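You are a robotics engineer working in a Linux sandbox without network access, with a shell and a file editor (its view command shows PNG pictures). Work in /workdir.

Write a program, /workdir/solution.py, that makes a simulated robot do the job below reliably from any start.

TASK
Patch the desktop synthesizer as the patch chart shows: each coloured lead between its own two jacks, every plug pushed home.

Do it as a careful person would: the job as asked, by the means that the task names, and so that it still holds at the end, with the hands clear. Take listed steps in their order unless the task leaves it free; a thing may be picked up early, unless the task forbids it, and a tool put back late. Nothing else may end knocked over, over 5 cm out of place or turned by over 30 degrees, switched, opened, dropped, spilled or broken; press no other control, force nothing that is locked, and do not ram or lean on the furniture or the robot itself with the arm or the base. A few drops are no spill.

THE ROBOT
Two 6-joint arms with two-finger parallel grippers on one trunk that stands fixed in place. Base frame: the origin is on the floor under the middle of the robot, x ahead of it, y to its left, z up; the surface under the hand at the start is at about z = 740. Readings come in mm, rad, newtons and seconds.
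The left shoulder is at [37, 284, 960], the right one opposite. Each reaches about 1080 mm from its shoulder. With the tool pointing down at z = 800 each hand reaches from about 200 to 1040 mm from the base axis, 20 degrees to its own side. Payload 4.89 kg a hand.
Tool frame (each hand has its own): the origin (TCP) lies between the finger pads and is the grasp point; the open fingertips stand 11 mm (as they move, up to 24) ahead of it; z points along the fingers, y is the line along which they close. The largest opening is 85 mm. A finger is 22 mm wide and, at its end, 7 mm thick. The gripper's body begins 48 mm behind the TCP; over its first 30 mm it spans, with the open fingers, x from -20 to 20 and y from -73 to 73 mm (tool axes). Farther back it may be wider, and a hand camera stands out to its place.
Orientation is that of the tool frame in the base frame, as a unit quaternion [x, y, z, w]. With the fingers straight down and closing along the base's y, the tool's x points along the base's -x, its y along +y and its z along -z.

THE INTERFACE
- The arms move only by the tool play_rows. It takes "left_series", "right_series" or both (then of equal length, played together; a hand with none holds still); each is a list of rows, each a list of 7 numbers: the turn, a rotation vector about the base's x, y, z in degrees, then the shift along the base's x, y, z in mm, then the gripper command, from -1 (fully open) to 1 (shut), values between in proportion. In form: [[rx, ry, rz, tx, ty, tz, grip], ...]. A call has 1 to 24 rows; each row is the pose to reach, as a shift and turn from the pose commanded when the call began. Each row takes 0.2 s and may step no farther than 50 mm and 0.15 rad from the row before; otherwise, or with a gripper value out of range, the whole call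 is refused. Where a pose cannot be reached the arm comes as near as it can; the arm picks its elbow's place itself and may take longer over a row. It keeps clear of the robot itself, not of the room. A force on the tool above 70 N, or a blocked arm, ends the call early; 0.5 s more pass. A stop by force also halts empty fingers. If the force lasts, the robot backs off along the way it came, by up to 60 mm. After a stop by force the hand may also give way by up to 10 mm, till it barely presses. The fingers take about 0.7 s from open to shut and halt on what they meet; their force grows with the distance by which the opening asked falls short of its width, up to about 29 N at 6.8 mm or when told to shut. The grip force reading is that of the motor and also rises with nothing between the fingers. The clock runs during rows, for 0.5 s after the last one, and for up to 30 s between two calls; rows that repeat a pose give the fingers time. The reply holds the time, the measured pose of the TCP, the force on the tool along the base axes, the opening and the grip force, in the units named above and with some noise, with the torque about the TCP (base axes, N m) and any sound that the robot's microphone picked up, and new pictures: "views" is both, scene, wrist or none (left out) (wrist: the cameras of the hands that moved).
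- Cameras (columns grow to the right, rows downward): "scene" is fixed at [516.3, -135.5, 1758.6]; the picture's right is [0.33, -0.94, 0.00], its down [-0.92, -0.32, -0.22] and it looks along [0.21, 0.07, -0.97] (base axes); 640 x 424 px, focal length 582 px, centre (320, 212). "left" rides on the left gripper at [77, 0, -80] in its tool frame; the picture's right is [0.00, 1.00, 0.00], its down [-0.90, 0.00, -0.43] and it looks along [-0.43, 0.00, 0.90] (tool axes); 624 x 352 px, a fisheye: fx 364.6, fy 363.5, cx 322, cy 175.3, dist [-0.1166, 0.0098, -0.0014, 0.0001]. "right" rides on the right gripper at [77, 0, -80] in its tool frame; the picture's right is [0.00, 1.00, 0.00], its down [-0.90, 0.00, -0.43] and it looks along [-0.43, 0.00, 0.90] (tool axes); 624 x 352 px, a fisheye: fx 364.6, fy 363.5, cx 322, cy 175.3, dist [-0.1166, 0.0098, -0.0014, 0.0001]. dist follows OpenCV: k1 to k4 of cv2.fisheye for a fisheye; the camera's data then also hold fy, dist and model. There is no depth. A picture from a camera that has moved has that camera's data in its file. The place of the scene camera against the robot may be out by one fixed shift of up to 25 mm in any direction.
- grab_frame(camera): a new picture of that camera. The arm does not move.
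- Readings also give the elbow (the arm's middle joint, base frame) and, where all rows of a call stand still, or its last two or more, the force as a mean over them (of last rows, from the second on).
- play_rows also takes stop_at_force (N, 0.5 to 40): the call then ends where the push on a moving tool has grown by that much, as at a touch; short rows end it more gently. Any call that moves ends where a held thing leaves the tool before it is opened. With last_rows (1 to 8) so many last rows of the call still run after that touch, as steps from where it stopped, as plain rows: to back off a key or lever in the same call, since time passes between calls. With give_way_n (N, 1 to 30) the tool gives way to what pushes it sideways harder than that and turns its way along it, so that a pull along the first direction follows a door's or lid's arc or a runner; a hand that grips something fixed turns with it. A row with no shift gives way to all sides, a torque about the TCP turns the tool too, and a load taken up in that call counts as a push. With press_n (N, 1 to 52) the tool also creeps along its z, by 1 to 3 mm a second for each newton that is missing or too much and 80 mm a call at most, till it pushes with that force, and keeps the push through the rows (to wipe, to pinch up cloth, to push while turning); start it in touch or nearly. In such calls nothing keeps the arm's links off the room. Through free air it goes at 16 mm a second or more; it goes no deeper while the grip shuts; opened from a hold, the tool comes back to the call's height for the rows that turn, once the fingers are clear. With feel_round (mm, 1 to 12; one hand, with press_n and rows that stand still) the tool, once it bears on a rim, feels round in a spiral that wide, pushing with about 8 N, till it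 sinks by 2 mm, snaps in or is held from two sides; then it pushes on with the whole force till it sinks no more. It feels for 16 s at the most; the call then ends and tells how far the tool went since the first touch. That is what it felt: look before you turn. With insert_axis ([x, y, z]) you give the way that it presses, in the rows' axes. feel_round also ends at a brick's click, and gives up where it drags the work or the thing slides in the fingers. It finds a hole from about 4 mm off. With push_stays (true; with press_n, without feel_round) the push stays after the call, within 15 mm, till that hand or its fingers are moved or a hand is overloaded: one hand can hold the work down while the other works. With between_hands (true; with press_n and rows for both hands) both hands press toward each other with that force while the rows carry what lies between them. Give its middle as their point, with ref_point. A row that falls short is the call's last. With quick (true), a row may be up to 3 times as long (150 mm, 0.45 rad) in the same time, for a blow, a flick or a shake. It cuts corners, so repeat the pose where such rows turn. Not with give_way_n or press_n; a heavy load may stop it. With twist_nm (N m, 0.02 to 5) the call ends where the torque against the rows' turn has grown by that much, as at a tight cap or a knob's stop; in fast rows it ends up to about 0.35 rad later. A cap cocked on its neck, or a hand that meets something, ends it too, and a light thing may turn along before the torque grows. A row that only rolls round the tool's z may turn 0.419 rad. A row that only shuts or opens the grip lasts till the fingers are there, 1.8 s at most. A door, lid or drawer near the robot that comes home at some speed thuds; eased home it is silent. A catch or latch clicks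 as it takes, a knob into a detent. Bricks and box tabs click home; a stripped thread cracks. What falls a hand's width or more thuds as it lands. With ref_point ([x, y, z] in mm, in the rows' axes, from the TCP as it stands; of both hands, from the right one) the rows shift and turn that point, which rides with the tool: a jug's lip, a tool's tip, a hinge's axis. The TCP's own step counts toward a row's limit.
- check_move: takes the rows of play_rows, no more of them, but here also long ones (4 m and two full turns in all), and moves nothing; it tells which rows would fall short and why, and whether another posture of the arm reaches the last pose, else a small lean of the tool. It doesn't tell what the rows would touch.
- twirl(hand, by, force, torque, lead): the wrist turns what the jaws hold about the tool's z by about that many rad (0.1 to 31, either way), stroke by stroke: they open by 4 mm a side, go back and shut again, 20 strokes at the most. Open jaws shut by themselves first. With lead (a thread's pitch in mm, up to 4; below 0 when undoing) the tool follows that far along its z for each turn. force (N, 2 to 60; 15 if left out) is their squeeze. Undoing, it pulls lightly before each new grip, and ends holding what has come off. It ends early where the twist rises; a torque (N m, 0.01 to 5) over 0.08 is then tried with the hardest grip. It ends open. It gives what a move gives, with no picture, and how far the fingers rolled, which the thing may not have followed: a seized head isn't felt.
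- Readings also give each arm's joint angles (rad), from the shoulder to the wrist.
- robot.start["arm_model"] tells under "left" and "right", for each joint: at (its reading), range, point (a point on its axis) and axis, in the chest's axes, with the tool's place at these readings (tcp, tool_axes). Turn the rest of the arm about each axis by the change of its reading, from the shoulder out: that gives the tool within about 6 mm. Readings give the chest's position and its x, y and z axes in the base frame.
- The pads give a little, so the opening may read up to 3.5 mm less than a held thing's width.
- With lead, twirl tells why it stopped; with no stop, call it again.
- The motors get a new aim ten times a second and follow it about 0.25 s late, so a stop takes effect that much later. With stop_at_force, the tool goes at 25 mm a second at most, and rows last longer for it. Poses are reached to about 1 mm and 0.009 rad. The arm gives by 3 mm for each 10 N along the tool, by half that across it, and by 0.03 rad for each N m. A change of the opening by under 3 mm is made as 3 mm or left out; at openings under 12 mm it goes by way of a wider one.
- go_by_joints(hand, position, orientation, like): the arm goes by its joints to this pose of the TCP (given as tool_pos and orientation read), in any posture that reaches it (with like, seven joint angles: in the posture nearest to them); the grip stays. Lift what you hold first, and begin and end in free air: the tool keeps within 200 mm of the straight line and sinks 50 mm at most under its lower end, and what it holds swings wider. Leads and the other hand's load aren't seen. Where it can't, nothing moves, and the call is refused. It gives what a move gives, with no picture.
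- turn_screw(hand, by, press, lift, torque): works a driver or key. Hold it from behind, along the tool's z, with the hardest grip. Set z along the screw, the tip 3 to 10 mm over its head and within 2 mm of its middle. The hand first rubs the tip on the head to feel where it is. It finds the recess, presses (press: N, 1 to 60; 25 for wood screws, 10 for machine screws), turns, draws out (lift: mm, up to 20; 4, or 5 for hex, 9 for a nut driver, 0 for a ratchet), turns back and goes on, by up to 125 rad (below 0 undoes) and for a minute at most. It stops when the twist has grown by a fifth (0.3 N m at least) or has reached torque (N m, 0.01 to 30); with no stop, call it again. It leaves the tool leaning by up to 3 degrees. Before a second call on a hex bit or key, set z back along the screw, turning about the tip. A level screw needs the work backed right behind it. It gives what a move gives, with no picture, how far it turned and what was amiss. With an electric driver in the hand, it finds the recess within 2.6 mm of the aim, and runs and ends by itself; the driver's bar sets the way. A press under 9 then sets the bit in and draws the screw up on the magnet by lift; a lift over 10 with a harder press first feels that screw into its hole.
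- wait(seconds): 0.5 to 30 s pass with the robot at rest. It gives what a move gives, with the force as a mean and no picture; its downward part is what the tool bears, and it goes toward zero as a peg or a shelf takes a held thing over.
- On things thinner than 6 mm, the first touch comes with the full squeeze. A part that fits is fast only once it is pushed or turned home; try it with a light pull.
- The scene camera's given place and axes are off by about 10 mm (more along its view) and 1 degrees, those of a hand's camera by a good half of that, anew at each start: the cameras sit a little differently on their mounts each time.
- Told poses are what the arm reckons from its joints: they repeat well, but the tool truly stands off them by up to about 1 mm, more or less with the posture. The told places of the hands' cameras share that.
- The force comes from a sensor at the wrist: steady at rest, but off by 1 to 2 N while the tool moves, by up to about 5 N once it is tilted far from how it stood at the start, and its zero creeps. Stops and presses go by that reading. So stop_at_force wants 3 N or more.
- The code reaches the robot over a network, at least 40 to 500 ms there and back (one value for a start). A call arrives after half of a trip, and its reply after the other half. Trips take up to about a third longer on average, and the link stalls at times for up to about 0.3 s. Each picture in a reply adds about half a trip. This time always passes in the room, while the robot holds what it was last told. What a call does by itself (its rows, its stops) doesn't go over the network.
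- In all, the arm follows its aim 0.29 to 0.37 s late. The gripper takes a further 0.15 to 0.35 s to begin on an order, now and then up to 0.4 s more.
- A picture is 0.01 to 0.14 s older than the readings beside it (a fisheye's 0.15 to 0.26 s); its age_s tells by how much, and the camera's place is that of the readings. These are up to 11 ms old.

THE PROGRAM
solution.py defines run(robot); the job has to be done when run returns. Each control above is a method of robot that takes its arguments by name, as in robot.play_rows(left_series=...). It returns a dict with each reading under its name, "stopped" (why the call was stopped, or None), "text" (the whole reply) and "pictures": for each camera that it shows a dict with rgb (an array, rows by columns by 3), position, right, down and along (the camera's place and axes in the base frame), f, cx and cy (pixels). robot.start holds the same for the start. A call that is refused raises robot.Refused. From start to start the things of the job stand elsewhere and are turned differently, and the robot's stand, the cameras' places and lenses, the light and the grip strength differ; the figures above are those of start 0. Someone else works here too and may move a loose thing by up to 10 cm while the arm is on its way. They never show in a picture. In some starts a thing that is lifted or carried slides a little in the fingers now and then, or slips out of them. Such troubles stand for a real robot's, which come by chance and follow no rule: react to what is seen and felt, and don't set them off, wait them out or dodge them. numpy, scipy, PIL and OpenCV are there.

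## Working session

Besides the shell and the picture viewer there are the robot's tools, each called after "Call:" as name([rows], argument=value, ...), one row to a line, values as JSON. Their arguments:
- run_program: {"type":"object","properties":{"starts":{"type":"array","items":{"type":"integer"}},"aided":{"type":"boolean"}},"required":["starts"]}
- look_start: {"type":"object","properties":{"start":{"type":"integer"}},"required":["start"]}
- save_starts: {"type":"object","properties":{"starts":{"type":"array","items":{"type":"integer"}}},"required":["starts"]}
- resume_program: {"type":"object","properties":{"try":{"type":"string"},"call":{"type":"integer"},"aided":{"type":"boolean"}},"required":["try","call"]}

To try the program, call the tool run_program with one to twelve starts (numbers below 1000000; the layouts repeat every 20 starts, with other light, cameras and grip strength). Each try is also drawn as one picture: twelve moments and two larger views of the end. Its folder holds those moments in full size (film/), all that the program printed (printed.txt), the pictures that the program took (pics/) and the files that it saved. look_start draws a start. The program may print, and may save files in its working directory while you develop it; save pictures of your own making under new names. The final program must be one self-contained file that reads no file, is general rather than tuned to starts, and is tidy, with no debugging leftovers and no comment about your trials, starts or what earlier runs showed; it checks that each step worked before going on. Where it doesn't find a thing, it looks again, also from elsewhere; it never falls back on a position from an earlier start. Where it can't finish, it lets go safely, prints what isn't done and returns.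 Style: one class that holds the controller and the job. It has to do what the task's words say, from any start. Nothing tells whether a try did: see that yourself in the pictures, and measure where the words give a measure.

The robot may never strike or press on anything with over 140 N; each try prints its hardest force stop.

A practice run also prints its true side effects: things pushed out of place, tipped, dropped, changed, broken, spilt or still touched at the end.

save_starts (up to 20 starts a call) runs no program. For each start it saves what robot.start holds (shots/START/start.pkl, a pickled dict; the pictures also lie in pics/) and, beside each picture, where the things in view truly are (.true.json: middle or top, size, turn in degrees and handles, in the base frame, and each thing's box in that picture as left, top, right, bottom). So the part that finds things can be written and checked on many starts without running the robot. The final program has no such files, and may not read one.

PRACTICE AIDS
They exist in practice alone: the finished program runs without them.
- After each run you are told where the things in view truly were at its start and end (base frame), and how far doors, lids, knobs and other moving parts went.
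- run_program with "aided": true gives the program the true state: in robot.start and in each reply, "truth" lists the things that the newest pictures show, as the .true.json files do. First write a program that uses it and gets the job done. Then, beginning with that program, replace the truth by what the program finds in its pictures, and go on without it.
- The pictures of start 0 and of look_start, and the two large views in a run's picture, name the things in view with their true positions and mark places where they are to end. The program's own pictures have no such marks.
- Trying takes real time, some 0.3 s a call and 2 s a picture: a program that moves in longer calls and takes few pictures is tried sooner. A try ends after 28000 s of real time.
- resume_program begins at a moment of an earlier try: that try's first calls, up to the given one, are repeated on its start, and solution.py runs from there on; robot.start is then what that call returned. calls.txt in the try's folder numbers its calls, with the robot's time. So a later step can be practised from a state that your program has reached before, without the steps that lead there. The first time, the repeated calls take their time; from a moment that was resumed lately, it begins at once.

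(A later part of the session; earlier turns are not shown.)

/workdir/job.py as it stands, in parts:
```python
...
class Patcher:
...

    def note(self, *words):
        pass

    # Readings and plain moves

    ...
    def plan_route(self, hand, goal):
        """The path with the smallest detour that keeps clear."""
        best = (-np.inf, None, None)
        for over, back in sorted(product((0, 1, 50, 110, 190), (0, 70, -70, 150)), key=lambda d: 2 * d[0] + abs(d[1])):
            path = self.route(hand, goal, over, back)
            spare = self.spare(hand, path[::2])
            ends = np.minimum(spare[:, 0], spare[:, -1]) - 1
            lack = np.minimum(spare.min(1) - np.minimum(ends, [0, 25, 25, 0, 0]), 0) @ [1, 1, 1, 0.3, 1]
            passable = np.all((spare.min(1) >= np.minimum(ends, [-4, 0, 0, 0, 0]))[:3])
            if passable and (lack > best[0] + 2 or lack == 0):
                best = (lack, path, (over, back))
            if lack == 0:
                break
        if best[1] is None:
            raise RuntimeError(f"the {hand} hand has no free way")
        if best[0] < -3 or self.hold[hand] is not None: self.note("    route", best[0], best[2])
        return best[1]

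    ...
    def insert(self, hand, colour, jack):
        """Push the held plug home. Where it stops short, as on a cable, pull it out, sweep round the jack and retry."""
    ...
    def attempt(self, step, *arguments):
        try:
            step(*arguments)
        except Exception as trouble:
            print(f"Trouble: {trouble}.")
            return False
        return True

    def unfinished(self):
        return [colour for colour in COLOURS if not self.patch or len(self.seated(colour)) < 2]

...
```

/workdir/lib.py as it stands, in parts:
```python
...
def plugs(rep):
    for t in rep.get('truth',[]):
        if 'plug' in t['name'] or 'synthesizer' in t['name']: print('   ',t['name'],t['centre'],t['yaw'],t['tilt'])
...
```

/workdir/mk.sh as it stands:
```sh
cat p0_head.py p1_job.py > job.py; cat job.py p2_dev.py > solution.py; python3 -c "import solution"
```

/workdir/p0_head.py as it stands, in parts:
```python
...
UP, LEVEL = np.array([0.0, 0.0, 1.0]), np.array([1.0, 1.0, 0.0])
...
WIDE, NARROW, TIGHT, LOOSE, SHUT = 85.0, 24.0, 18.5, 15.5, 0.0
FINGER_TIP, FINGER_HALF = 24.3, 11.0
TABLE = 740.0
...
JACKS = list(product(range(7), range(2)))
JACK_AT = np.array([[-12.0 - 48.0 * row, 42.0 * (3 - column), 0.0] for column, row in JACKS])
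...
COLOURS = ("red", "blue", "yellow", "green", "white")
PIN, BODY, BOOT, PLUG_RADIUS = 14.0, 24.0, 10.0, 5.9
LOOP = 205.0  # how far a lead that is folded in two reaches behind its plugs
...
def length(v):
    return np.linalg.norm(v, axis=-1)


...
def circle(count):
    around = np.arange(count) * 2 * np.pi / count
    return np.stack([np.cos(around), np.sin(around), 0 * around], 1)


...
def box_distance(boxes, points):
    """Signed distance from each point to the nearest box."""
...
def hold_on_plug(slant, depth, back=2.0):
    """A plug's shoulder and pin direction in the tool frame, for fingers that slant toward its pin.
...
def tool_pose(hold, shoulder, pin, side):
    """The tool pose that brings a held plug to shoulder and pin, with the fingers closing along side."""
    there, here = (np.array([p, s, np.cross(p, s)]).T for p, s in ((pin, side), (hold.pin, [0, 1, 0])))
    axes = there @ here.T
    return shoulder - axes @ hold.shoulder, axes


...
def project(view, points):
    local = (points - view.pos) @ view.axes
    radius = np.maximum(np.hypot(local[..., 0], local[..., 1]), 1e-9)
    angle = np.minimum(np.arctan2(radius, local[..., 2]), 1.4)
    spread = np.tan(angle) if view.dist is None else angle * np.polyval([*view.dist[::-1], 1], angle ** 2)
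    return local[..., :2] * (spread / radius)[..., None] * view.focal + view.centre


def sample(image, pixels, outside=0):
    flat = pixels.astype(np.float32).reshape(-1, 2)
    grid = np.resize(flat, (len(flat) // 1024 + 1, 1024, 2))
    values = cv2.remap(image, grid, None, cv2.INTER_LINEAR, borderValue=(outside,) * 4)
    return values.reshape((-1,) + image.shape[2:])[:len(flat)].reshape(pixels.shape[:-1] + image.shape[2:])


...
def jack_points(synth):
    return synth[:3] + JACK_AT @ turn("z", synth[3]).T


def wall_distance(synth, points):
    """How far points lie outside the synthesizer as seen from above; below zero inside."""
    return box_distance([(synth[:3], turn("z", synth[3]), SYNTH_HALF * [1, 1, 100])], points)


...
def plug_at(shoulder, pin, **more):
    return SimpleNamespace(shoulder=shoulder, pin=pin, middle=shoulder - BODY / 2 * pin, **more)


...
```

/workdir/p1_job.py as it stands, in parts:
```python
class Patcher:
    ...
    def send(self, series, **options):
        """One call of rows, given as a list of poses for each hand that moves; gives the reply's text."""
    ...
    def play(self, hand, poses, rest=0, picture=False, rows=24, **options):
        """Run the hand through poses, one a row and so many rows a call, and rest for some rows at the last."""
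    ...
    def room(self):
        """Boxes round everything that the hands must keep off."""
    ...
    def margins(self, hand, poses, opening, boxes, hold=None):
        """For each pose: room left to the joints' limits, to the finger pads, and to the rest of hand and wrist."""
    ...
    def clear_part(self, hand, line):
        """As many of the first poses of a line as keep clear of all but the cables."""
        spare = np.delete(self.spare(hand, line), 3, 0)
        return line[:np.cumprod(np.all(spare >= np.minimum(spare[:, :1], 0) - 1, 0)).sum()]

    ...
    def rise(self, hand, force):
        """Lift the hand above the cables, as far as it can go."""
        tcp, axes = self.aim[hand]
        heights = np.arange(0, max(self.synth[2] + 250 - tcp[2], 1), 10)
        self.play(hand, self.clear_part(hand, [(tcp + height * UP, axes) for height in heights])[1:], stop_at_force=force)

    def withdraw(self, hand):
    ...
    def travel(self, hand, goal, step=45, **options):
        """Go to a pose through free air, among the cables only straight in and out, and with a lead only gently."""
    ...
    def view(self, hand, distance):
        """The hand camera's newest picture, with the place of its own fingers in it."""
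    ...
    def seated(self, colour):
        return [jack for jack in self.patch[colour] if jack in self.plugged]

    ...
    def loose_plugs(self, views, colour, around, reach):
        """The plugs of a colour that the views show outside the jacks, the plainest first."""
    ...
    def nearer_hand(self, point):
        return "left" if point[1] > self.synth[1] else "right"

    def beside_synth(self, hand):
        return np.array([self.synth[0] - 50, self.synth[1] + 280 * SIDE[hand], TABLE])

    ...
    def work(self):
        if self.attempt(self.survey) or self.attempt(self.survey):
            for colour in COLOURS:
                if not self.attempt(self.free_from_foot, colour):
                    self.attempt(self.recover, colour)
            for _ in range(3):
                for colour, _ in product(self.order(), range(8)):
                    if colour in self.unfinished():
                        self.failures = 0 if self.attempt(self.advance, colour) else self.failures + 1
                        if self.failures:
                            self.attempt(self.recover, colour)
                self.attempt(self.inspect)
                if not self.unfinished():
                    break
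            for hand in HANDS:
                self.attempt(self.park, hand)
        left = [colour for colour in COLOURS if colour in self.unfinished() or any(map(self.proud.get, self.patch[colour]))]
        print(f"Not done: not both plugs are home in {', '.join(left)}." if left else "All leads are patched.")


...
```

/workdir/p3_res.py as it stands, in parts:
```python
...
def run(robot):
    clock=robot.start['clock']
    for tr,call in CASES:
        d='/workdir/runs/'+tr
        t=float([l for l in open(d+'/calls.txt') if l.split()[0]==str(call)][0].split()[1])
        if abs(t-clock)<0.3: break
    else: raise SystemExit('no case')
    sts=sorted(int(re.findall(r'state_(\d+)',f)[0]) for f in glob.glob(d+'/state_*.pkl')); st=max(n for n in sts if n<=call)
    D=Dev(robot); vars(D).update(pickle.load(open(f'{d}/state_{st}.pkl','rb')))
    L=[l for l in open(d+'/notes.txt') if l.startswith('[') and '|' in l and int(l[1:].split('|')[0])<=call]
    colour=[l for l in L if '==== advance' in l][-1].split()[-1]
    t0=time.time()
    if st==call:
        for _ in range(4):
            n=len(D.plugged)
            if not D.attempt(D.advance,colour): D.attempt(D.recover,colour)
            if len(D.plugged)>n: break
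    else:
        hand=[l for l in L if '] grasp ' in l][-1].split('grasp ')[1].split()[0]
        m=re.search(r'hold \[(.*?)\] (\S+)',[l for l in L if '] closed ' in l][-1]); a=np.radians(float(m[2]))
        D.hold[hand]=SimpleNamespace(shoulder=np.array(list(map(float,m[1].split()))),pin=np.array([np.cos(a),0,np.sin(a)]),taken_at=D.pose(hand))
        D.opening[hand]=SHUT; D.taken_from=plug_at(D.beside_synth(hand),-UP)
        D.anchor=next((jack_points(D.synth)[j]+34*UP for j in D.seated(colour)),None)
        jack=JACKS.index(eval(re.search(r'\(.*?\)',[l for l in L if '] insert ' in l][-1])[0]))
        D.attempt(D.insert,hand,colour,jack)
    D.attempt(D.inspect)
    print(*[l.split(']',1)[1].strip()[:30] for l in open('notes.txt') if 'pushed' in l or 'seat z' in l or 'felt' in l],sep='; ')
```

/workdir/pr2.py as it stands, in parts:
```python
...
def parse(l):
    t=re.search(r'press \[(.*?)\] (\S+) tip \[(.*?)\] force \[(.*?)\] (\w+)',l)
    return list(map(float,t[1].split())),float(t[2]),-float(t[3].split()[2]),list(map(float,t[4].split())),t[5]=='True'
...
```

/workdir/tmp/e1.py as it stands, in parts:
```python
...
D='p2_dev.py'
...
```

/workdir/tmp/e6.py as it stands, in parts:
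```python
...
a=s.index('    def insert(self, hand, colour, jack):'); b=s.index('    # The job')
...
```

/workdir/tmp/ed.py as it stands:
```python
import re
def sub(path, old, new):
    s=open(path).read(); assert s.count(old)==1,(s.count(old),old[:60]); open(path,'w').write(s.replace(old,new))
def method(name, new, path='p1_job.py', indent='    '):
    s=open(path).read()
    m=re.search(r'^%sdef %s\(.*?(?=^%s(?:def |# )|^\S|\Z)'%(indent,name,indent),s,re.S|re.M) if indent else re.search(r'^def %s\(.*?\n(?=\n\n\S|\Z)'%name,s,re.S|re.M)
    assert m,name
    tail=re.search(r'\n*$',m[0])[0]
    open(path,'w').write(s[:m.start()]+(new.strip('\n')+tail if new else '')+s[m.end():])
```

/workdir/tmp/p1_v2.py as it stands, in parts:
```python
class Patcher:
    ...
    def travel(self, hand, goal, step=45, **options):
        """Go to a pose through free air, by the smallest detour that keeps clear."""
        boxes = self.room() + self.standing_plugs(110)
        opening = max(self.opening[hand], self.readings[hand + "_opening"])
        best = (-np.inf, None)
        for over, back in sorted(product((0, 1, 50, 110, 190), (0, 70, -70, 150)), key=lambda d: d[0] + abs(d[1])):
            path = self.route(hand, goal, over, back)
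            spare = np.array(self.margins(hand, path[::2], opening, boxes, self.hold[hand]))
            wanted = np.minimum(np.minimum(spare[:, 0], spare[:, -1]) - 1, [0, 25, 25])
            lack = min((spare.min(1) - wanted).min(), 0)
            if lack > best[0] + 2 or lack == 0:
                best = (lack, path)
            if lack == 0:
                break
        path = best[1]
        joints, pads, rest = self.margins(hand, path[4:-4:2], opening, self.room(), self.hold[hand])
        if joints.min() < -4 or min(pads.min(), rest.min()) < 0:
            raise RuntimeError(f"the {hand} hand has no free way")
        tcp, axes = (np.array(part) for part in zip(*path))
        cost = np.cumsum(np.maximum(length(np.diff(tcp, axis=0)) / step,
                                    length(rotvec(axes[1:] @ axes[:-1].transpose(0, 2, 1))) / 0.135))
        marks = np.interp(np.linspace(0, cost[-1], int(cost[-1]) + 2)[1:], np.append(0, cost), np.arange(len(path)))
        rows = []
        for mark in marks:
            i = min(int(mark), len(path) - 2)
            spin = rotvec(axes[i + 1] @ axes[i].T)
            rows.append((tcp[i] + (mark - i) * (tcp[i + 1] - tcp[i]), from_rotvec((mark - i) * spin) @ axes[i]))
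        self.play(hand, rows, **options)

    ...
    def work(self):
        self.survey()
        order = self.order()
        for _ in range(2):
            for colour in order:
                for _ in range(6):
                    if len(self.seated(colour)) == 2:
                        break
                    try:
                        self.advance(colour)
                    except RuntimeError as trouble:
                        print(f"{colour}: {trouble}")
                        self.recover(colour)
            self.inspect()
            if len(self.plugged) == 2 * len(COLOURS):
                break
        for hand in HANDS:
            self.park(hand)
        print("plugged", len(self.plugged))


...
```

```bash
cd /workdir && python3 - <<'E'
import sys; sys.path.insert(0,'tmp')
from ed import *
sub('p3_res.py','''        for _ in range(4):
            n=len(D.plugged)
            if not D.attempt(D.advance,colour): D.attempt(D.recover,colour)
            if len(D.plugged)>n: break
''','''        for _ in range(6):
            if colour not in D.unfinished(): break
            D.failures = 0 if D.attempt(D.advance,colour) else D.failures+1
            if D.failures: D.attempt(D.recover,colour)
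''')
E
echo "[('026_start86',286),('026_start89',400)]" > tmp/cases.txt; cat job.py p2_dev.py p3_res.py > solution.py; python3 -c "import solution"
```

```text
(no output)
```

Call:
resume_program(try="026_start86", call=286, aided=true)

```text
start 86: the program ran to its end; ended at 1278 s after 164 calls; force stops 0; side effects: none; picture: runs/029_start86/film.png
truly, at the start (base frame, mm): red synth lead middle [823.0, -274.0, 742.0]; red mini plug middle [707.0, -254.0, 746.0], turned 91.0 degrees; red mini plug middle [707.0, -294.0, 746.0], turned 91.0 degrees; blue synth lead middle [828.0, 200.0, 745.0]; blue mini plug middle [741.0, 279.0, 746.0], turned 62.0 degrees; blue mini plug middle [715.0, 247.0, 746.0], turned 58.0 degrees; yellow synth lead middle [723.0, -367.0, 742.0]; yellow mini plug middle [626.0, -297.0, 746.0], turned 64.0 degrees; yellow mini plug middle [608.0, -333.0, 746.0], turned 64.0 degrees; green synth lead middle [816.0, 159.0, 745.0]; green mini plug middle [698.0, 187.0, 746.0], turned 80.0 degrees; green mini plug middle [699.0, 151.0, 746.0], turned 80.0 degrees; white synth lead middle [712.0, 293.0, 742.0]; white mini plug middle [617.0, 305.0, 746.0], turned 58.0 degrees; white mini plug middle [596.0, 272.0, 746.0], turned 58.0 degrees; valve middle [611.0, 470.0, 791.0], turned -90.0 degrees
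truly, at the end (base frame, mm): red synth lead middle [802.0, 64.0, 813.0]; red mini plug middle [732.0, 87.0, 800.0], turned 8.0 degrees; red mini plug middle [730.0, 45.0, 800.0], turned 93.0 degrees; blue synth lead middle [776.0, 39.0, 828.0]; blue mini plug middle [684.0, 89.0, 800.0], turned 141.0 degrees; blue mini plug middle [726.0, -39.0, 800.0], turned 103.0 degrees; yellow synth lead middle [763.0, 3.0, 825.0]; yellow mini plug middle [682.0, 47.0, 800.0], turned -21.0 degrees; yellow mini plug middle [724.0, -81.0, 800.0], turned 89.0 degrees; green synth lead middle [745.0, 40.0, 827.0]; green mini plug middle [741.0, 199.0, 749.0], turned 27.0 degrees; green mini plug middle [676.0, -79.0, 800.0], turned 89.0 degrees; white synth lead middle [712.0, 292.0, 742.0]; white mini plug middle [617.0, 305.0, 746.0], turned 58.0 degrees; white mini plug middle [596.0, 272.0, 746.0], turned 58.0 degrees; desktop synthesizer middle [738.0, -40.0, 772.0], turned -93.0 degrees
the fingers met something beside the green plug
the fingers met something beside the green plug
a move fell short (stopped in row 6 (left hand): t
the fingers met something beside the green plug
the fingers met something beside the green plug
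felt [0.78 0.73]; seat z 800.00 tilt 0; pushed 14.18 True; seat z 800.00 tilt 0
```

```bash
cd /workdir && grep -v "candidate\|both ways\|  press" runs/029_start86/notes.txt | cut -c1-220; cat t29.py
```

```text
[0|0|v0] ==== advance green
[15|806|v13] examined green mid [741.5 208.  745.9] head 209 el 0.0 sc 0.67 [0.69 0.64] free z 746.0 el 0.3 sc 0.67 || gre along 0.5 side -1.5 z -0.1 tilt 90
[15|806|v13] grasp left slant 39 depth 5 side_z 0.00 cost -6.8
[16|811|v14] last look green mid [741.5 207.8 745.9] head 209 el 0.0 sc 0.68 [0.68 0.63 0.7 ] free z 745.8 el -0.1 sc 0.68 || gre along 0.7 side -1.3 z -0.1 tilt 90
[18|815|v14] down [1.26 2.7  7.39] [ 0.75  6.26 17.01]
[20|820|v14] TROUBLE advance the fingers met something beside the green plug
[24|834|v15] relocated [737.5  -39.05 789.25  -2.74] [737.71 -39.51 789.25  -2.53] 8
[24|834|v15] ==== advance green
[34|872|v25] examined green mid [739.4 200.9 745.9] head 209 el 0.0 sc 0.70 [0.72 0.67] free z 745.9 el -0.6 sc 0.70 || gre along -0.2 side -1.0 z -0.1 tilt 90
[34|872|v25] grasp left slant 45 depth 5 side_z 0.00 cost -7.5
[35|877|v26] last look green mid [739.1 200.8 745.9] head 209 el 0.0 sc 0.71 [0.73 0.66 0.71] free z 746.1 el -0.2 sc 0.71 || gre along 0.1 side -1.0 z -0.1 tilt 90
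[37|881|v26] down [1.87 2.47 8.74] [ 3.04  4.19 20.31]
[39|886|v26] TROUBLE advance the fingers met something beside the green plug
[43|900|v27] relocated [737.71 -39.51 789.25  -2.53] [737.66 -39.62 789.25  -2.53] 8
[43|900|v27] ==== advance green
[63|968|v43] examined green mid [723.4 199.7 745.9] head 216 el 0.0 sc 0.71 [0.72 0.68] free z 747.0 el 4.9 sc 0.72 || gre along -0.9 side 0.0 z -0.1 tilt 90
[63|968|v43] grasp left slant 39 depth 5 side_z 0.00 cost -6.8
[64|973|v44] last look green mid [722.9 199.7 745.9] head 216 el 0.0 sc 0.72 [0.72 0.67 0.73] free z 747.1 el 4.3 sc 0.72 || gre along -0.5 side -0.3 z -0.1 tilt 90
[66|977|v44] down [3.9  0.27 8.89] [ 3.33 -0.95 18.87]
[67|979|v44] PLAY a move fell short (stopped in row 6 (left hand): the force on the tool changed by as much as was asked; the commanded pose now lies on the row's line, as far along as the tool got)
[67|979|v44] TROUBLE advance a move fell short (stopped in row 6 (left hand): the force on the tool changed by as much as was asked; the commanded pose now lies on the row's line, as far along as the tool got)
[69|984|v45] relocated [737.66 -39.62 789.25  -2.53] [737.22 -39.61 789.25  -2.52] 8
[69|984|v45] ==== advance green
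[89|1051|v61] examined green mid [720.3 189.  745.9] head 211 el 0.0 sc 0.71 [0.75 0.66] free z 745.1 el -0.2 sc 0.72 || gre along 0.4 side -0.2 z -0.1 tilt 90
[89|1051|v61] grasp left slant 50 depth 5 side_z 0.00 cost -7.7
[90|1055|v62] last look green mid [720.  188.9 745.9] head 211 el 0.0 sc 0.73 [0.75 0.66 0.74] free z 745.2 el -0.7 sc 0.74 || gre along 0.6 side -0.3 z -0.1 tilt 90
[92|1058|v62] down [3.29 3.44 8.85] [ 4.38  5.51 20.23]
[94|1065|v62] TROUBLE advance the fingers met something beside the green plug
[98|1082|v63] relocated [737.22 -39.61 789.25  -2.52] [737.53 -39.49 789.25  -2.52] 8
[98|1082|v63] ==== advance green
[103|1100|v68] examined green mid [701.5 172.4 745.9] head 210 el 0.0 sc 0.87 [0.88 0.83] free z 746.7 el 2.7 sc 0.88 || gre along 0.5 side 0.4 z -0.1 tilt 90
[103|1100|v68] grasp left slant 50 depth 5 side_z 0.00 cost -7.8
[105|1106|v69] last look green mid [701.1 172.7 745.9] head 209 el 0.0 sc 0.85 [0.87 0.81 0.8 ] free z 747.6 el 2.6 sc 0.87 || gre along 0.7 side -0.1 z -0.1 tilt 90
[107|1109|v69] down [0.65 1.33 2.35] [ 2.71 -0.13  8.66]
[108|1112|v69] TROUBLE advance the fingers met something beside the green plug
[111|1127|v70] relocated [737.53 -39.49 789.25  -2.52] [737.28 -39.33 789.25  -2.53] 8
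[111|1127|v70] ==== advance green
[116|1144|v75] examined green mid [701.3 172.5 745.9] head 210 el 0.0 sc 0.89 [0.87 0.87] free z 746.0 el 2.2 sc 0.90 || gre along 0.6 side 0.2 z -0.1 tilt 90
[116|1144|v75] grasp left slant 50 depth 5 side_z 0.00 cost -7.8
[118|1150|v76] last look green mid [700.9 172.7 745.9] head 209 el 0.0 sc 0.87 [0.85 0.87 0.83] free z 747.0 el 2.2 sc 0.88 || gre along 0.9 side -0.2 z -0.1 tilt 90
[120|1153|v76] down [-0.57  1.   -0.05] [-0.59  0.18 -0.84]
[121|1155|v76] closed 11.60 hold [ 3.3 -0.  33.4] 49.9 hold [ 3.2  0.  33.5] 50.0
[122|1157|v76] place [613.67 221.39 745.9 ] 210 bare 1.00 rating 1.00 cost 41.64
[122|1157|v76]     route 0.00 (0, 0)
[130|1194|v76] insert green (4, 1) yaw -2.53
[130|1194|v76]     route 0.00 (50, 0)
[134|1218|v76]     held truth gre true-est [-0.01  0.12  0.64] tilt 1 yaw 89.00 est tilt 0.1 open 11.60
[134|1218|v77] registered [ 4  5  7  9 10 11 12 13] [ 0.96 -0.3   0.76] [ 0.14  0.03 -0.03  0.07 -0.08  0.05 -0.03  0.16  0.14 -0.11 -0.12 -0.03  0.09 -0.17 -0.03 -0.15  0.19 -0.06  0.38]
[142|1230|v77]   felt [0.78 0.73]
[150|1240|v77]   seat z 800.00 tilt 0
[151|1242|v77]   pushed 14.18 True
[153|1244|v77]   seat z 800.00 tilt 0
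[161|1268|v78] relocated [737.28 -39.33 789.25  -2.53] [737.49 -38.61 789.25  -2.74] 7
[164|1278|v81] inspected [0 1 2 3 6 8 9] [0 0 0 0 3 3 0 3 0 0 3 3 2 2]
import sys,glob,pickle,numpy as np,cv2
from job import *
# usage: run colour views... : truth history and montage
d='runs/'+sys.argv[1]; col=sys.argv[2]; last=None
for f in sorted(glob.glob(d+'/views/*.pkl')):
    v=pickle.load(open(f,'rb'))
    T=[(tuple(int(c) for c in x['centre'])) for x in v.truth if x['name'].startswith(col)]
    if T and T!=last and (last is None or len(T)>=len(last) or not set(T)<=set(last)): print(f[-7:-4],v.call,T); last=T
ims=[]
for n in sys.argv[3:]:
    v=pickle.load(open(d+'/views/%03d.pkl'%int(n),'rb')); im=v.rgb[...,::-1].copy(); cv2.putText(im,n,(5,20),0,0.6,(0,255,255),2); ims.append(im)
if ims:
    ims+=[ims[0]*0]*(-len(ims)%3)
    cv2.imwrite('tmp/a.png',np.vstack([np.hstack(ims[i:i+3]) for i in range(0,len(ims),3)]))
```

View /workdir/runs/029_start86/film.png

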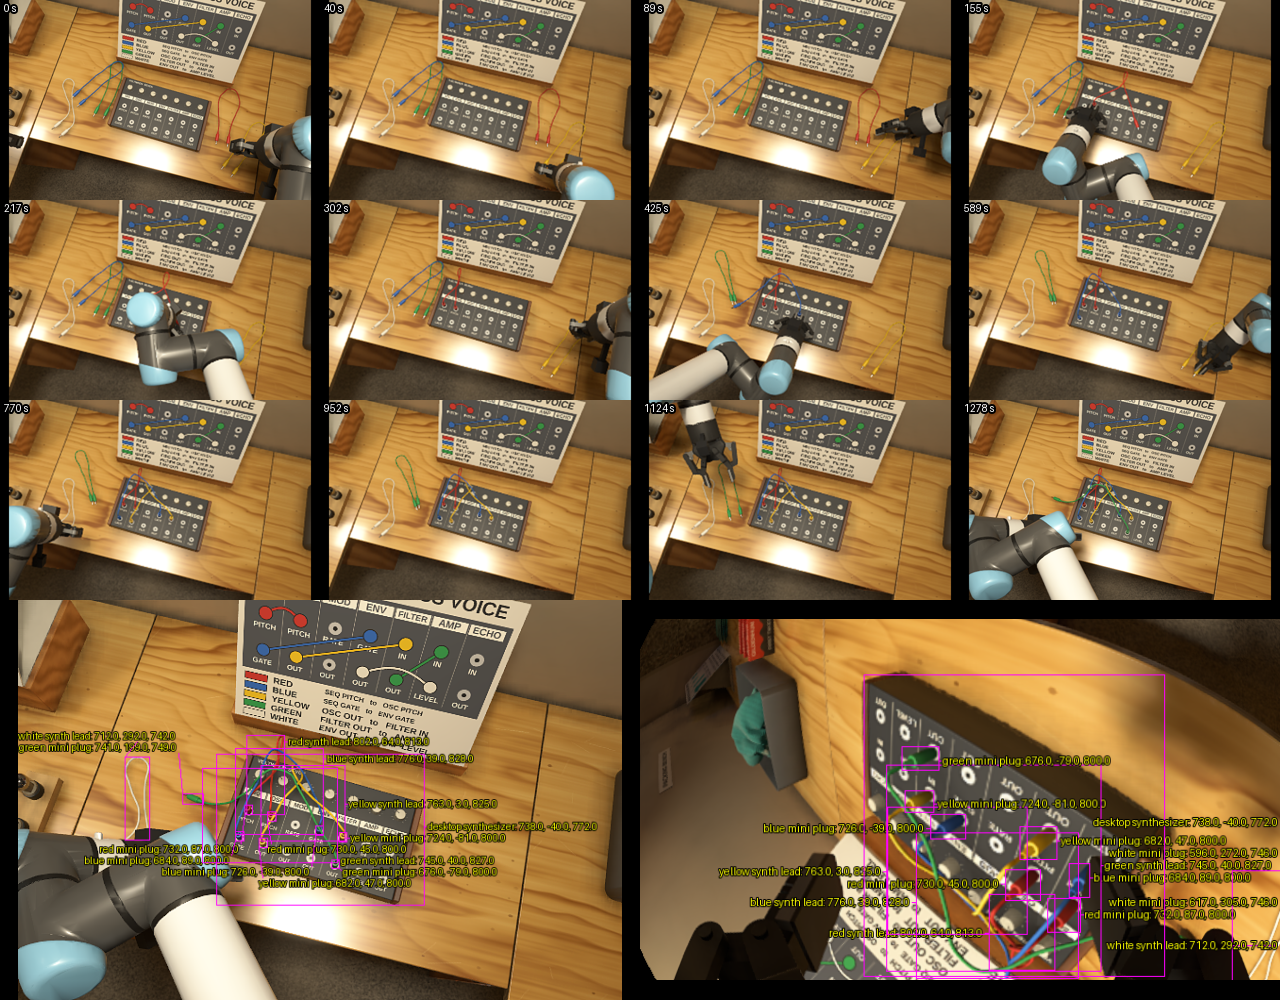

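```bash
cd /workdir && python3 t29.py 029_start86 green 14 26 44 62 69 76
```

```text
001 3 [(839, 275, 742), (738, 219, 746), (741, 206, 746)]
015 24 [(833, 270, 742), (732, 211, 746), (738, 199, 746)]
027 43 [(824, 261, 742), (721, 198, 746), (732, 190, 746)]
045 69 [(817, 259, 742), (717, 202, 746), (719, 188, 746)]
063 98 [(794, 246, 742), (692, 190, 746), (700, 172, 746)]
070 111 [(793, 248, 742), (680, 207, 746), (700, 172, 746)]
077 134 [(744, 39, 843), (742, 197, 750), (675, -78, 845)]
078 161 [(745, 40, 827), (741, 199, 749), (676, -79, 800)]
```

View /workdir/tmp/a.png

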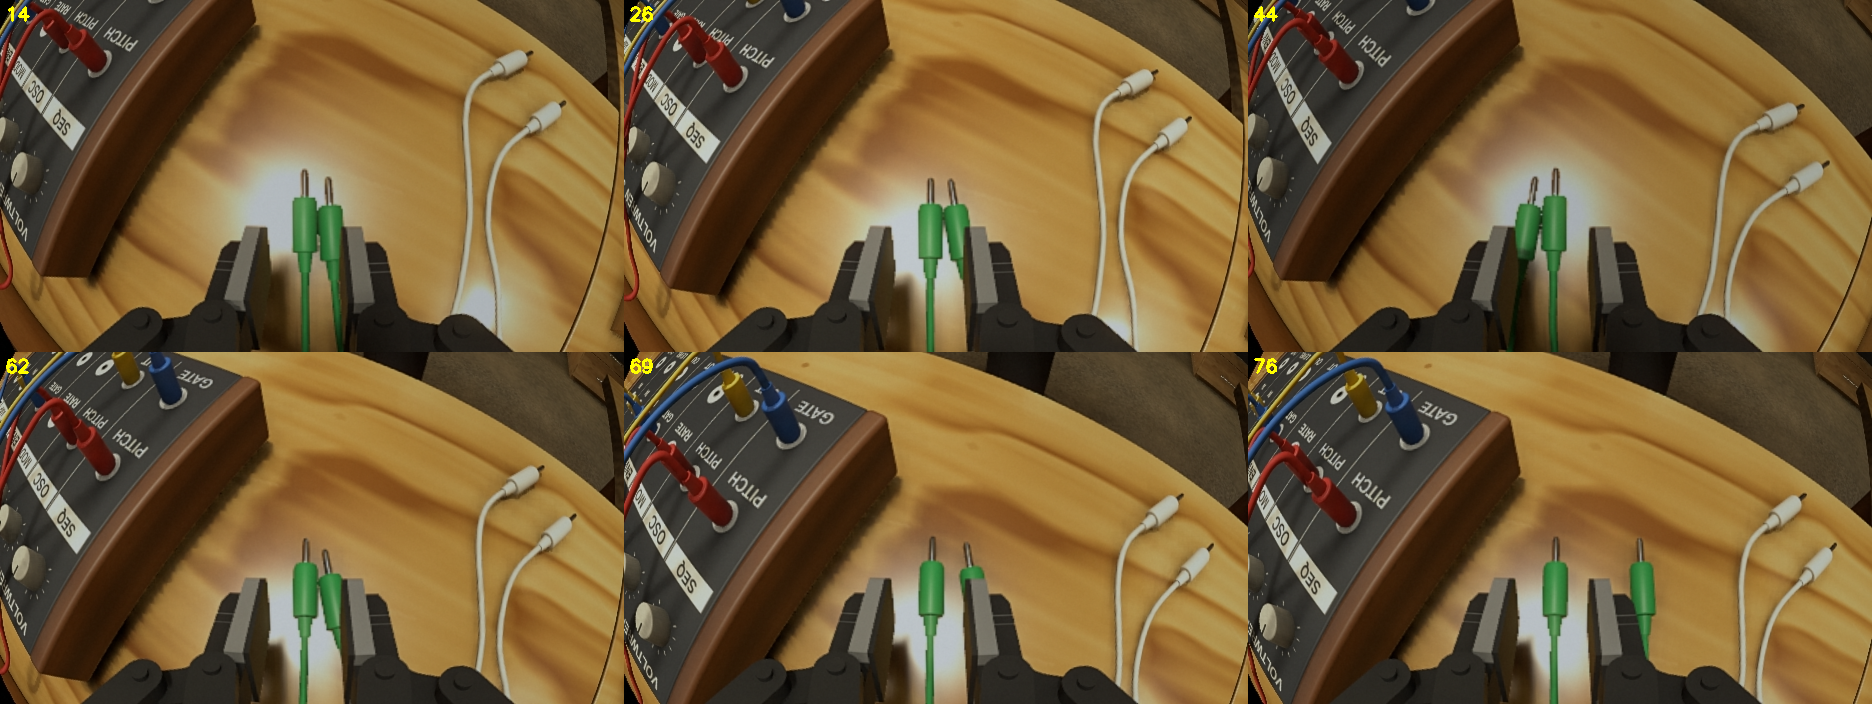

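Call:
resume_program(try="026_start89", call=400, aided=true)

```text
start 89: the program crashed; ended at 1118 s after 0 calls; force stops 0; side effects: none; picture: runs/030_start89/film.png
truly, at the start (base frame, mm): red synth lead middle [716.0, -159.0, 742.0]; red mini plug middle [596.0, -152.0, 746.0], turned 96.0 degrees; red mini plug middle [601.0, -191.0, 746.0], turned 96.0 degrees; blue synth lead middle [728.0, 345.0, 743.0]; blue mini plug middle [610.0, 327.0, 746.0], turned 109.0 degrees; blue mini plug middle [623.0, 289.0, 746.0], turned 109.0 degrees; yellow synth lead middle [711.0, -287.0, 742.0]; yellow mini plug middle [596.0, -256.0, 746.0], turned 85.0 degrees; yellow mini plug middle [592.0, -296.0, 746.0], turned 85.0 degrees; green synth lead middle [790.0, 192.0, 742.0]; green mini plug middle [693.0, 263.0, 746.0], turned 63.0 degrees; green mini plug middle [675.0, 227.0, 746.0], turned 63.0 degrees; white synth lead middle [819.0, 348.0, 743.0]; white mini plug middle [704.0, 380.0, 746.0], turned 83.0 degrees; white mini plug middle [700.0, 340.0, 746.0], turned 84.0 degrees; valve middle [681.0, 520.0, 791.0], turned -90.0 degrees
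truly, at the end (base frame, mm): red synth lead middle [847.0, 137.0, 818.0]; red mini plug middle [781.0, 136.0, 800.0], turned 63.0 degrees; red mini plug middle [779.0, 94.0, 800.0], turned 84.0 degrees; blue synth lead middle [811.0, 111.0, 818.0]; blue mini plug middle [774.0, 10.0, 800.0], turned 87.0 degrees; blue mini plug middle [733.0, 139.0, 800.0], turned -120.0 degrees; yellow synth lead middle [812.0, 51.0, 823.0]; yellow mini plug middle [731.0, 97.0, 800.0], turned -37.0 degrees; yellow mini plug middle [771.0, -32.0, 800.0], turned 86.0 degrees; green synth lead middle [763.0, 99.0, 813.0]; green mini plug middle [724.0, -29.0, 800.0], turned 96.0 degrees; green mini plug middle [667.0, 185.0, 746.0], turned -95.0 degrees; white synth lead middle [817.0, 184.0, 787.0]; white mini plug middle [755.0, 207.0, 747.0], turned -72.0 degrees; white mini plug middle [752.0, 239.0, 746.0], turned -110.0 degrees; desktop synthesizer middle [786.0, 9.0, 772.0], turned -93.0 degrees
no case
```

```bash
cd /workdir && cat > strip.py <<'E'
"""job.py -> final.py without the development notes"""
import re, ast
s = open('job.py').read()
s = s.replace('''    def note(self, *words):
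        pass

''', '')
s = re.sub(r'^ *(if best\[0\] < -3.*: )?self\.note\(.*\n', '', s, flags=re.M)
s = re.sub(r'^.*# dev\n', '', s, flags=re.M)
s = s.replace('best = (-np.inf, None, None)', 'best = (-np.inf, None)').replace('best = (lack, path, (over, back))', 'best = (lack, path)')
assert 'note' not in s
ast.parse(s)
open('final.py', 'w').write(s)
print(len(s.splitlines()), 'lines')
for i, l in enumerate(s.splitlines(), 1):
    if len(l) > 120: print(i, len(l), l)
E
sh mk.sh; python3 strip.py; python3 -m pyflakes final.py; python3 -m pycodestyle --max-line-length=120 final.py | head
```

```text
1556 lines
318 123     image = cv2.GaussianBlur(sample(np.log(view.rgb.astype(np.float32) + 12), project(view, flank)), (0, 0), 2, sigmaY=0.1)
506 124             fill = np.array([sample(other, project(eye, line[:, None] + offsets), np.nan).mean(1) for eye, other in sights])
658 123             slack -= [length(tcp + axes @ (hold.shoulder - (BODY + BOOT) * hold.pin) - self.anchor) for tcp, axes in poses]
681 122         self.play(hand, self.clear_part(hand, [(tcp + height * UP, axes) for height in heights])[1:], stop_at_force=force)
758 132             finger = [(x, side * (half + y), tip - z) for x in (-12, 12) for y, z in ((0, -1), (8, -1), (14, 8), (0, 40), (16, 40))]
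759 124             link = [(x, side * (half + y), z) for x in (-18, 18) for y, z in ((3, -16), (25, -16), (-half, -45), (45, -55))]
1046 122                 poses = [tool_pose(hold_on_plug(slant, 5), BODY / 2 * pin, pin, np.cross(UP, -pin)) for pin in circle(12)]
1047 128                 joints, _, rest = self.margins(hand, [(at + tcp, axes) for at in middles for tcp, axes in poses], NARROW, boxes)
1087 127         cost += (wall < 0) * 0.3 * np.maximum(abs((middles - self.synth[:3] + 45 * axes[:, 0]) @ axes) - [15, 60, 0], 0).sum(1)
1182 126         under = [behind[(wall_distance(self.synth, end.middle - behind[:, None] * end.pin) < 5) & (end.middle[2] < TABLE + 9)]
1197 121         folded = len(plugs) == 2 and plugs[0].pin @ plugs[1].pin > 0.9 and length(plugs[0].middle - plugs[1].middle) < 60
1203 123                   if wall_distance(self.synth, ends - by).min() > 6 and box_distance(self.room()[3:], back + by).min() > 12
1229 127             self.send({hand: [(tcp + min(k / rows, 1) * (together + squeeze * inward[hand]), tool) for k in range(1, rows + 3)]
1285 121         self.travel(hand, tool_pose(steep, site.mouth + (PIN + 32) * UP, -UP, site.axes[:, 1]), 30, rest=2, picture=True)
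1326 126         self.play(hand, first[::-1] + [pose for ray in rays if ray is not first for pose in ray + ray[::-1]], stop_at_force=8)
1368 121         site.hold.shoulder += (3.5 - (site.hold.shoulder - [FINGER_HALF, 0, FINGER_TIP]) @ site.hold.pin) * site.hold.pin
1406 129         return min(free, key=lambda jack: (max(-side * JACK_AT[jack, 1], 0), JACKS[jack][1], length(mouths[jack] - plug.middle)))
1471 128             self.taken_from = plug_at(self.beside_synth(self.nearer_hand(jack_points(self.synth)[self.seated(colour)[0]])), -UP)
1514 124                 self.lying[colour] = max(self.lying[colour], self.loose_plugs(views, colour, place, (230, 260)), key=credit)
1551 124         left = [colour for colour in COLOURS if colour in self.unfinished() or any(map(self.proud.get, self.patch[colour]))]
python3.13: No module named pyflakes
python3.13: No module named pycodestyle
```

```bash
cd /workdir && cp p0_head.py tmp/p0_v9.py && cp p1_job.py tmp/p1_v9.py && cat > tmp/e13.py <<'E'
import sys; sys.path.insert(0,'tmp')
from ed import *
H,J='p0_head.py','p1_job.py'
sub(H,'''    image = cv2.GaussianBlur(sample(np.log(view.rgb.astype(np.float32) + 12), project(view, flank)), (0, 0), 2, sigmaY=0.1)
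''','''    image = sample(np.log(view.rgb.astype(np.float32) + 12), project(view, flank))
    image = cv2.GaussianBlur(image, (0, 0), 2, sigmaY=0.1)
''')
sub(H,'''            fill = np.array([sample(other, project(eye, line[:, None] + offsets), np.nan).mean(1) for eye, other in sights])
''','''            fill = np.mean([sample(other, project(eye, line[:, None] + offsets), np.nan) for eye, other in sights], 2)
''')
sub(J,'''            slack -= [length(tcp + axes @ (hold.shoulder - (BODY + BOOT) * hold.pin) - self.anchor) for tcp, axes in poses]
''','''            tail = hold.shoulder - (BODY + BOOT) * hold.pin
            slack -= [length(tcp + axes @ tail - self.anchor) for tcp, axes in poses]
''')
sub(J,'''        heights = np.arange(0, max(self.synth[2] + 250 - tcp[2], 1), 10)
        self.play(hand, self.clear_part(hand, [(tcp + height * UP, axes) for height in heights])[1:], stop_at_force=force)
''','''        line = [(tcp + height * UP, axes) for height in np.arange(0, max(self.synth[2] + 250 - tcp[2], 1), 10)]
        self.play(hand, self.clear_part(hand, line)[1:], stop_at_force=force)
''')
sub(J,'''            finger = [(x, side * (half + y), tip - z) for x in (-12, 12) for y, z in ((0, -1), (8, -1), (14, 8), (0, 40), (16, 40))]
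            link = [(x, side * (half + y), z) for x in (-18, 18) for y, z in ((3, -16), (25, -16), (-half, -45), (45, -55))]
''','''            finger = [(x, side * (half + y), tip - z) for x in (-12, 12)
                      for y, z in ((0, -1), (8, -1), (14, 8), (0, 40), (16, 40))]
            link = [(x, side * (half + y), z) for x in (-18, 18)
                    for y, z in ((3, -16), (25, -16), (-half, -45), (45, -55))]
''')
sub(J,'''                poses = [tool_pose(hold_on_plug(slant, 5), BODY / 2 * pin, pin, np.cross(UP, -pin)) for pin in circle(12)]
                joints, _, rest = self.margins(hand, [(at + tcp, axes) for at in middles for tcp, axes in poses], NARROW, boxes)
''','''                hold = hold_on_plug(slant, 5)
                about = [tool_pose(hold, BODY / 2 * pin, pin, np.cross(UP, -pin)) for pin in circle(12)]
                poses = [(middle + tcp, axes) for middle in middles for tcp, axes in about]
                joints, _, rest = self.margins(hand, poses, NARROW, boxes)
''')
sub(J,'''        cost += (wall < 0) * 0.3 * np.maximum(abs((middles - self.synth[:3] + 45 * axes[:, 0]) @ axes) - [15, 60, 0], 0).sum(1)
''','''        off_centre = abs((middles - self.synth[:3] + 45 * axes[:, 0]) @ axes)
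        cost += (wall < 0) * 0.3 * np.maximum(off_centre - [15, 60, 0], 0).sum(1)
''')
sub(J,'''        under = [behind[(wall_distance(self.synth, end.middle - behind[:, None] * end.pin) < 5) & (end.middle[2] < TABLE + 9)]
                 for end in plugs]
        far = min(1.4 * (LOOP - np.concatenate(under).min(initial=LOOP)), 220)
''','''        under = [by for end in plugs if end.middle[2] < TABLE + 9
                 for by in behind[wall_distance(self.synth, end.middle - behind[:, None] * end.pin) < 5]]
        far = min(1.4 * (LOOP - min(under, default=LOOP)), 220)
''')
sub(J,'''        folded = len(plugs) == 2 and plugs[0].pin @ plugs[1].pin > 0.9 and length(plugs[0].middle - plugs[1].middle) < 60
''','''        folded = any(a.pin @ b.pin > 0.9 and length(a.middle - b.middle) < 60 for a, b in combinations(plugs, 2))
''')
sub(J,'''                  if wall_distance(self.synth, ends - by).min() > 6 and box_distance(self.room()[3:], back + by).min() > 12
''','''                  if wall_distance(self.synth, ends - by).min() > 6
                  and box_distance(self.room()[3:], back + by).min() > 12
''')
sub(J,'''            self.send({hand: [(tcp + min(k / rows, 1) * (together + squeeze * inward[hand]), tool) for k in range(1, rows + 3)]
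''','''            shares = np.minimum(np.arange(1, rows + 3) / rows, 1)
            self.send({hand: [(tcp + share * (together + squeeze * inward[hand]), tool) for share in shares]
''')
sub(J,'''        self.travel(hand, tool_pose(steep, site.mouth + (PIN + 32) * UP, -UP, site.axes[:, 1]), 30, rest=2, picture=True)
''','''        above = tool_pose(steep, site.mouth + (PIN + 32) * UP, -UP, site.axes[:, 1])
        self.travel(hand, above, 30, rest=2, picture=True)
''')
sub(J,'''        self.play(hand, first[::-1] + [pose for ray in rays if ray is not first for pose in ray + ray[::-1]], stop_at_force=8)
''','''        strokes = [pose for ray in rays if ray is not first for pose in ray + ray[::-1]]
        self.play(hand, first[::-1] + strokes, stop_at_force=8)
''')
sub(J,'''        site.hold.shoulder += (3.5 - (site.hold.shoulder - [FINGER_HALF, 0, FINGER_TIP]) @ site.hold.pin) * site.hold.pin
''','''        ahead = (site.hold.shoulder - [FINGER_HALF, 0, FINGER_TIP]) @ site.hold.pin
        site.hold.shoulder += (3.5 - ahead) * site.hold.pin
''')
sub(J,'''        return min(free, key=lambda jack: (max(-side * JACK_AT[jack, 1], 0), JACKS[jack][1], length(mouths[jack] - plug.middle)))
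''','''        return min(free, key=lambda jack: (max(-side * JACK_AT[jack, 1], 0), JACKS[jack][1],
                                           length(mouths[jack] - plug.middle)))
''')
sub(J,'''            self.taken_from = plug_at(self.beside_synth(self.nearer_hand(jack_points(self.synth)[self.seated(colour)[0]])), -UP)
''','''            self.taken_from = plug_at(self.beside_synth(self.nearer_hand(self.anchor)), -UP)
''')
sub(J,'''                self.lying[colour] = max(self.lying[colour], self.loose_plugs(views, colour, place, (230, 260)), key=credit)
''','''                plugs = self.loose_plugs(views, colour, place, (230, 260))
                self.lying[colour] = max(self.lying[colour], plugs, key=credit)
''')
sub(J,'''        left = [colour for colour in COLOURS if colour in self.unfinished() or any(map(self.proud.get, self.patch[colour]))]
''','''        left = [colour for colour in COLOURS
                if colour in self.unfinished() or any(self.proud[jack] for jack in self.patch[colour])]
''')
E
python3 tmp/e13.py && sh mk.sh && python3 strip.py && python3 - <<'E'
import ast,re
s=open('/workdir/final.py').read(); t=ast.parse(s)
names=[n.name for n in ast.walk(t) if isinstance(n,ast.FunctionDef)]+[x.id for n in t.body if isinstance(n,ast.Assign) for x in ast.walk(n.targets[0]) if isinstance(x,ast.Name)]
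print('unused',[n for n in names if len(re.findall(r'\b'+n+r'\b',s))<2])
for f in ast.walk(t):
    if isinstance(f,ast.FunctionDef):
        st={x.id for x in ast.walk(f) if isinstance(x,ast.Name) and isinstance(x.ctx,ast.Store)}|{a.arg for a in f.args.args}
        ld={x.id for x in ast.walk(f) if isinstance(x,ast.Name) and isinstance(x.ctx,ast.Load)}
        u=st-ld-{'_','self'}
        if u: print(f.name,u)
        if f.end_lineno-f.lineno>32: print('long',f.name,f.end_lineno-f.lineno)
print('nodoc',[f.name for f in ast.walk(t) if isinstance(f,ast.FunctionDef) and not ast.get_docstring(f) and f.end_lineno-f.lineno>4])
E
```

```text
1571 lines
unused ['__init__', 'FOOT_RADIUS']
long free_place 50
nodoc ['project', '__init__', 'sight', 'calibrate_camera', 'study_chart', 'overview', 'survey', 'attempt', 'work', 'bare']
```

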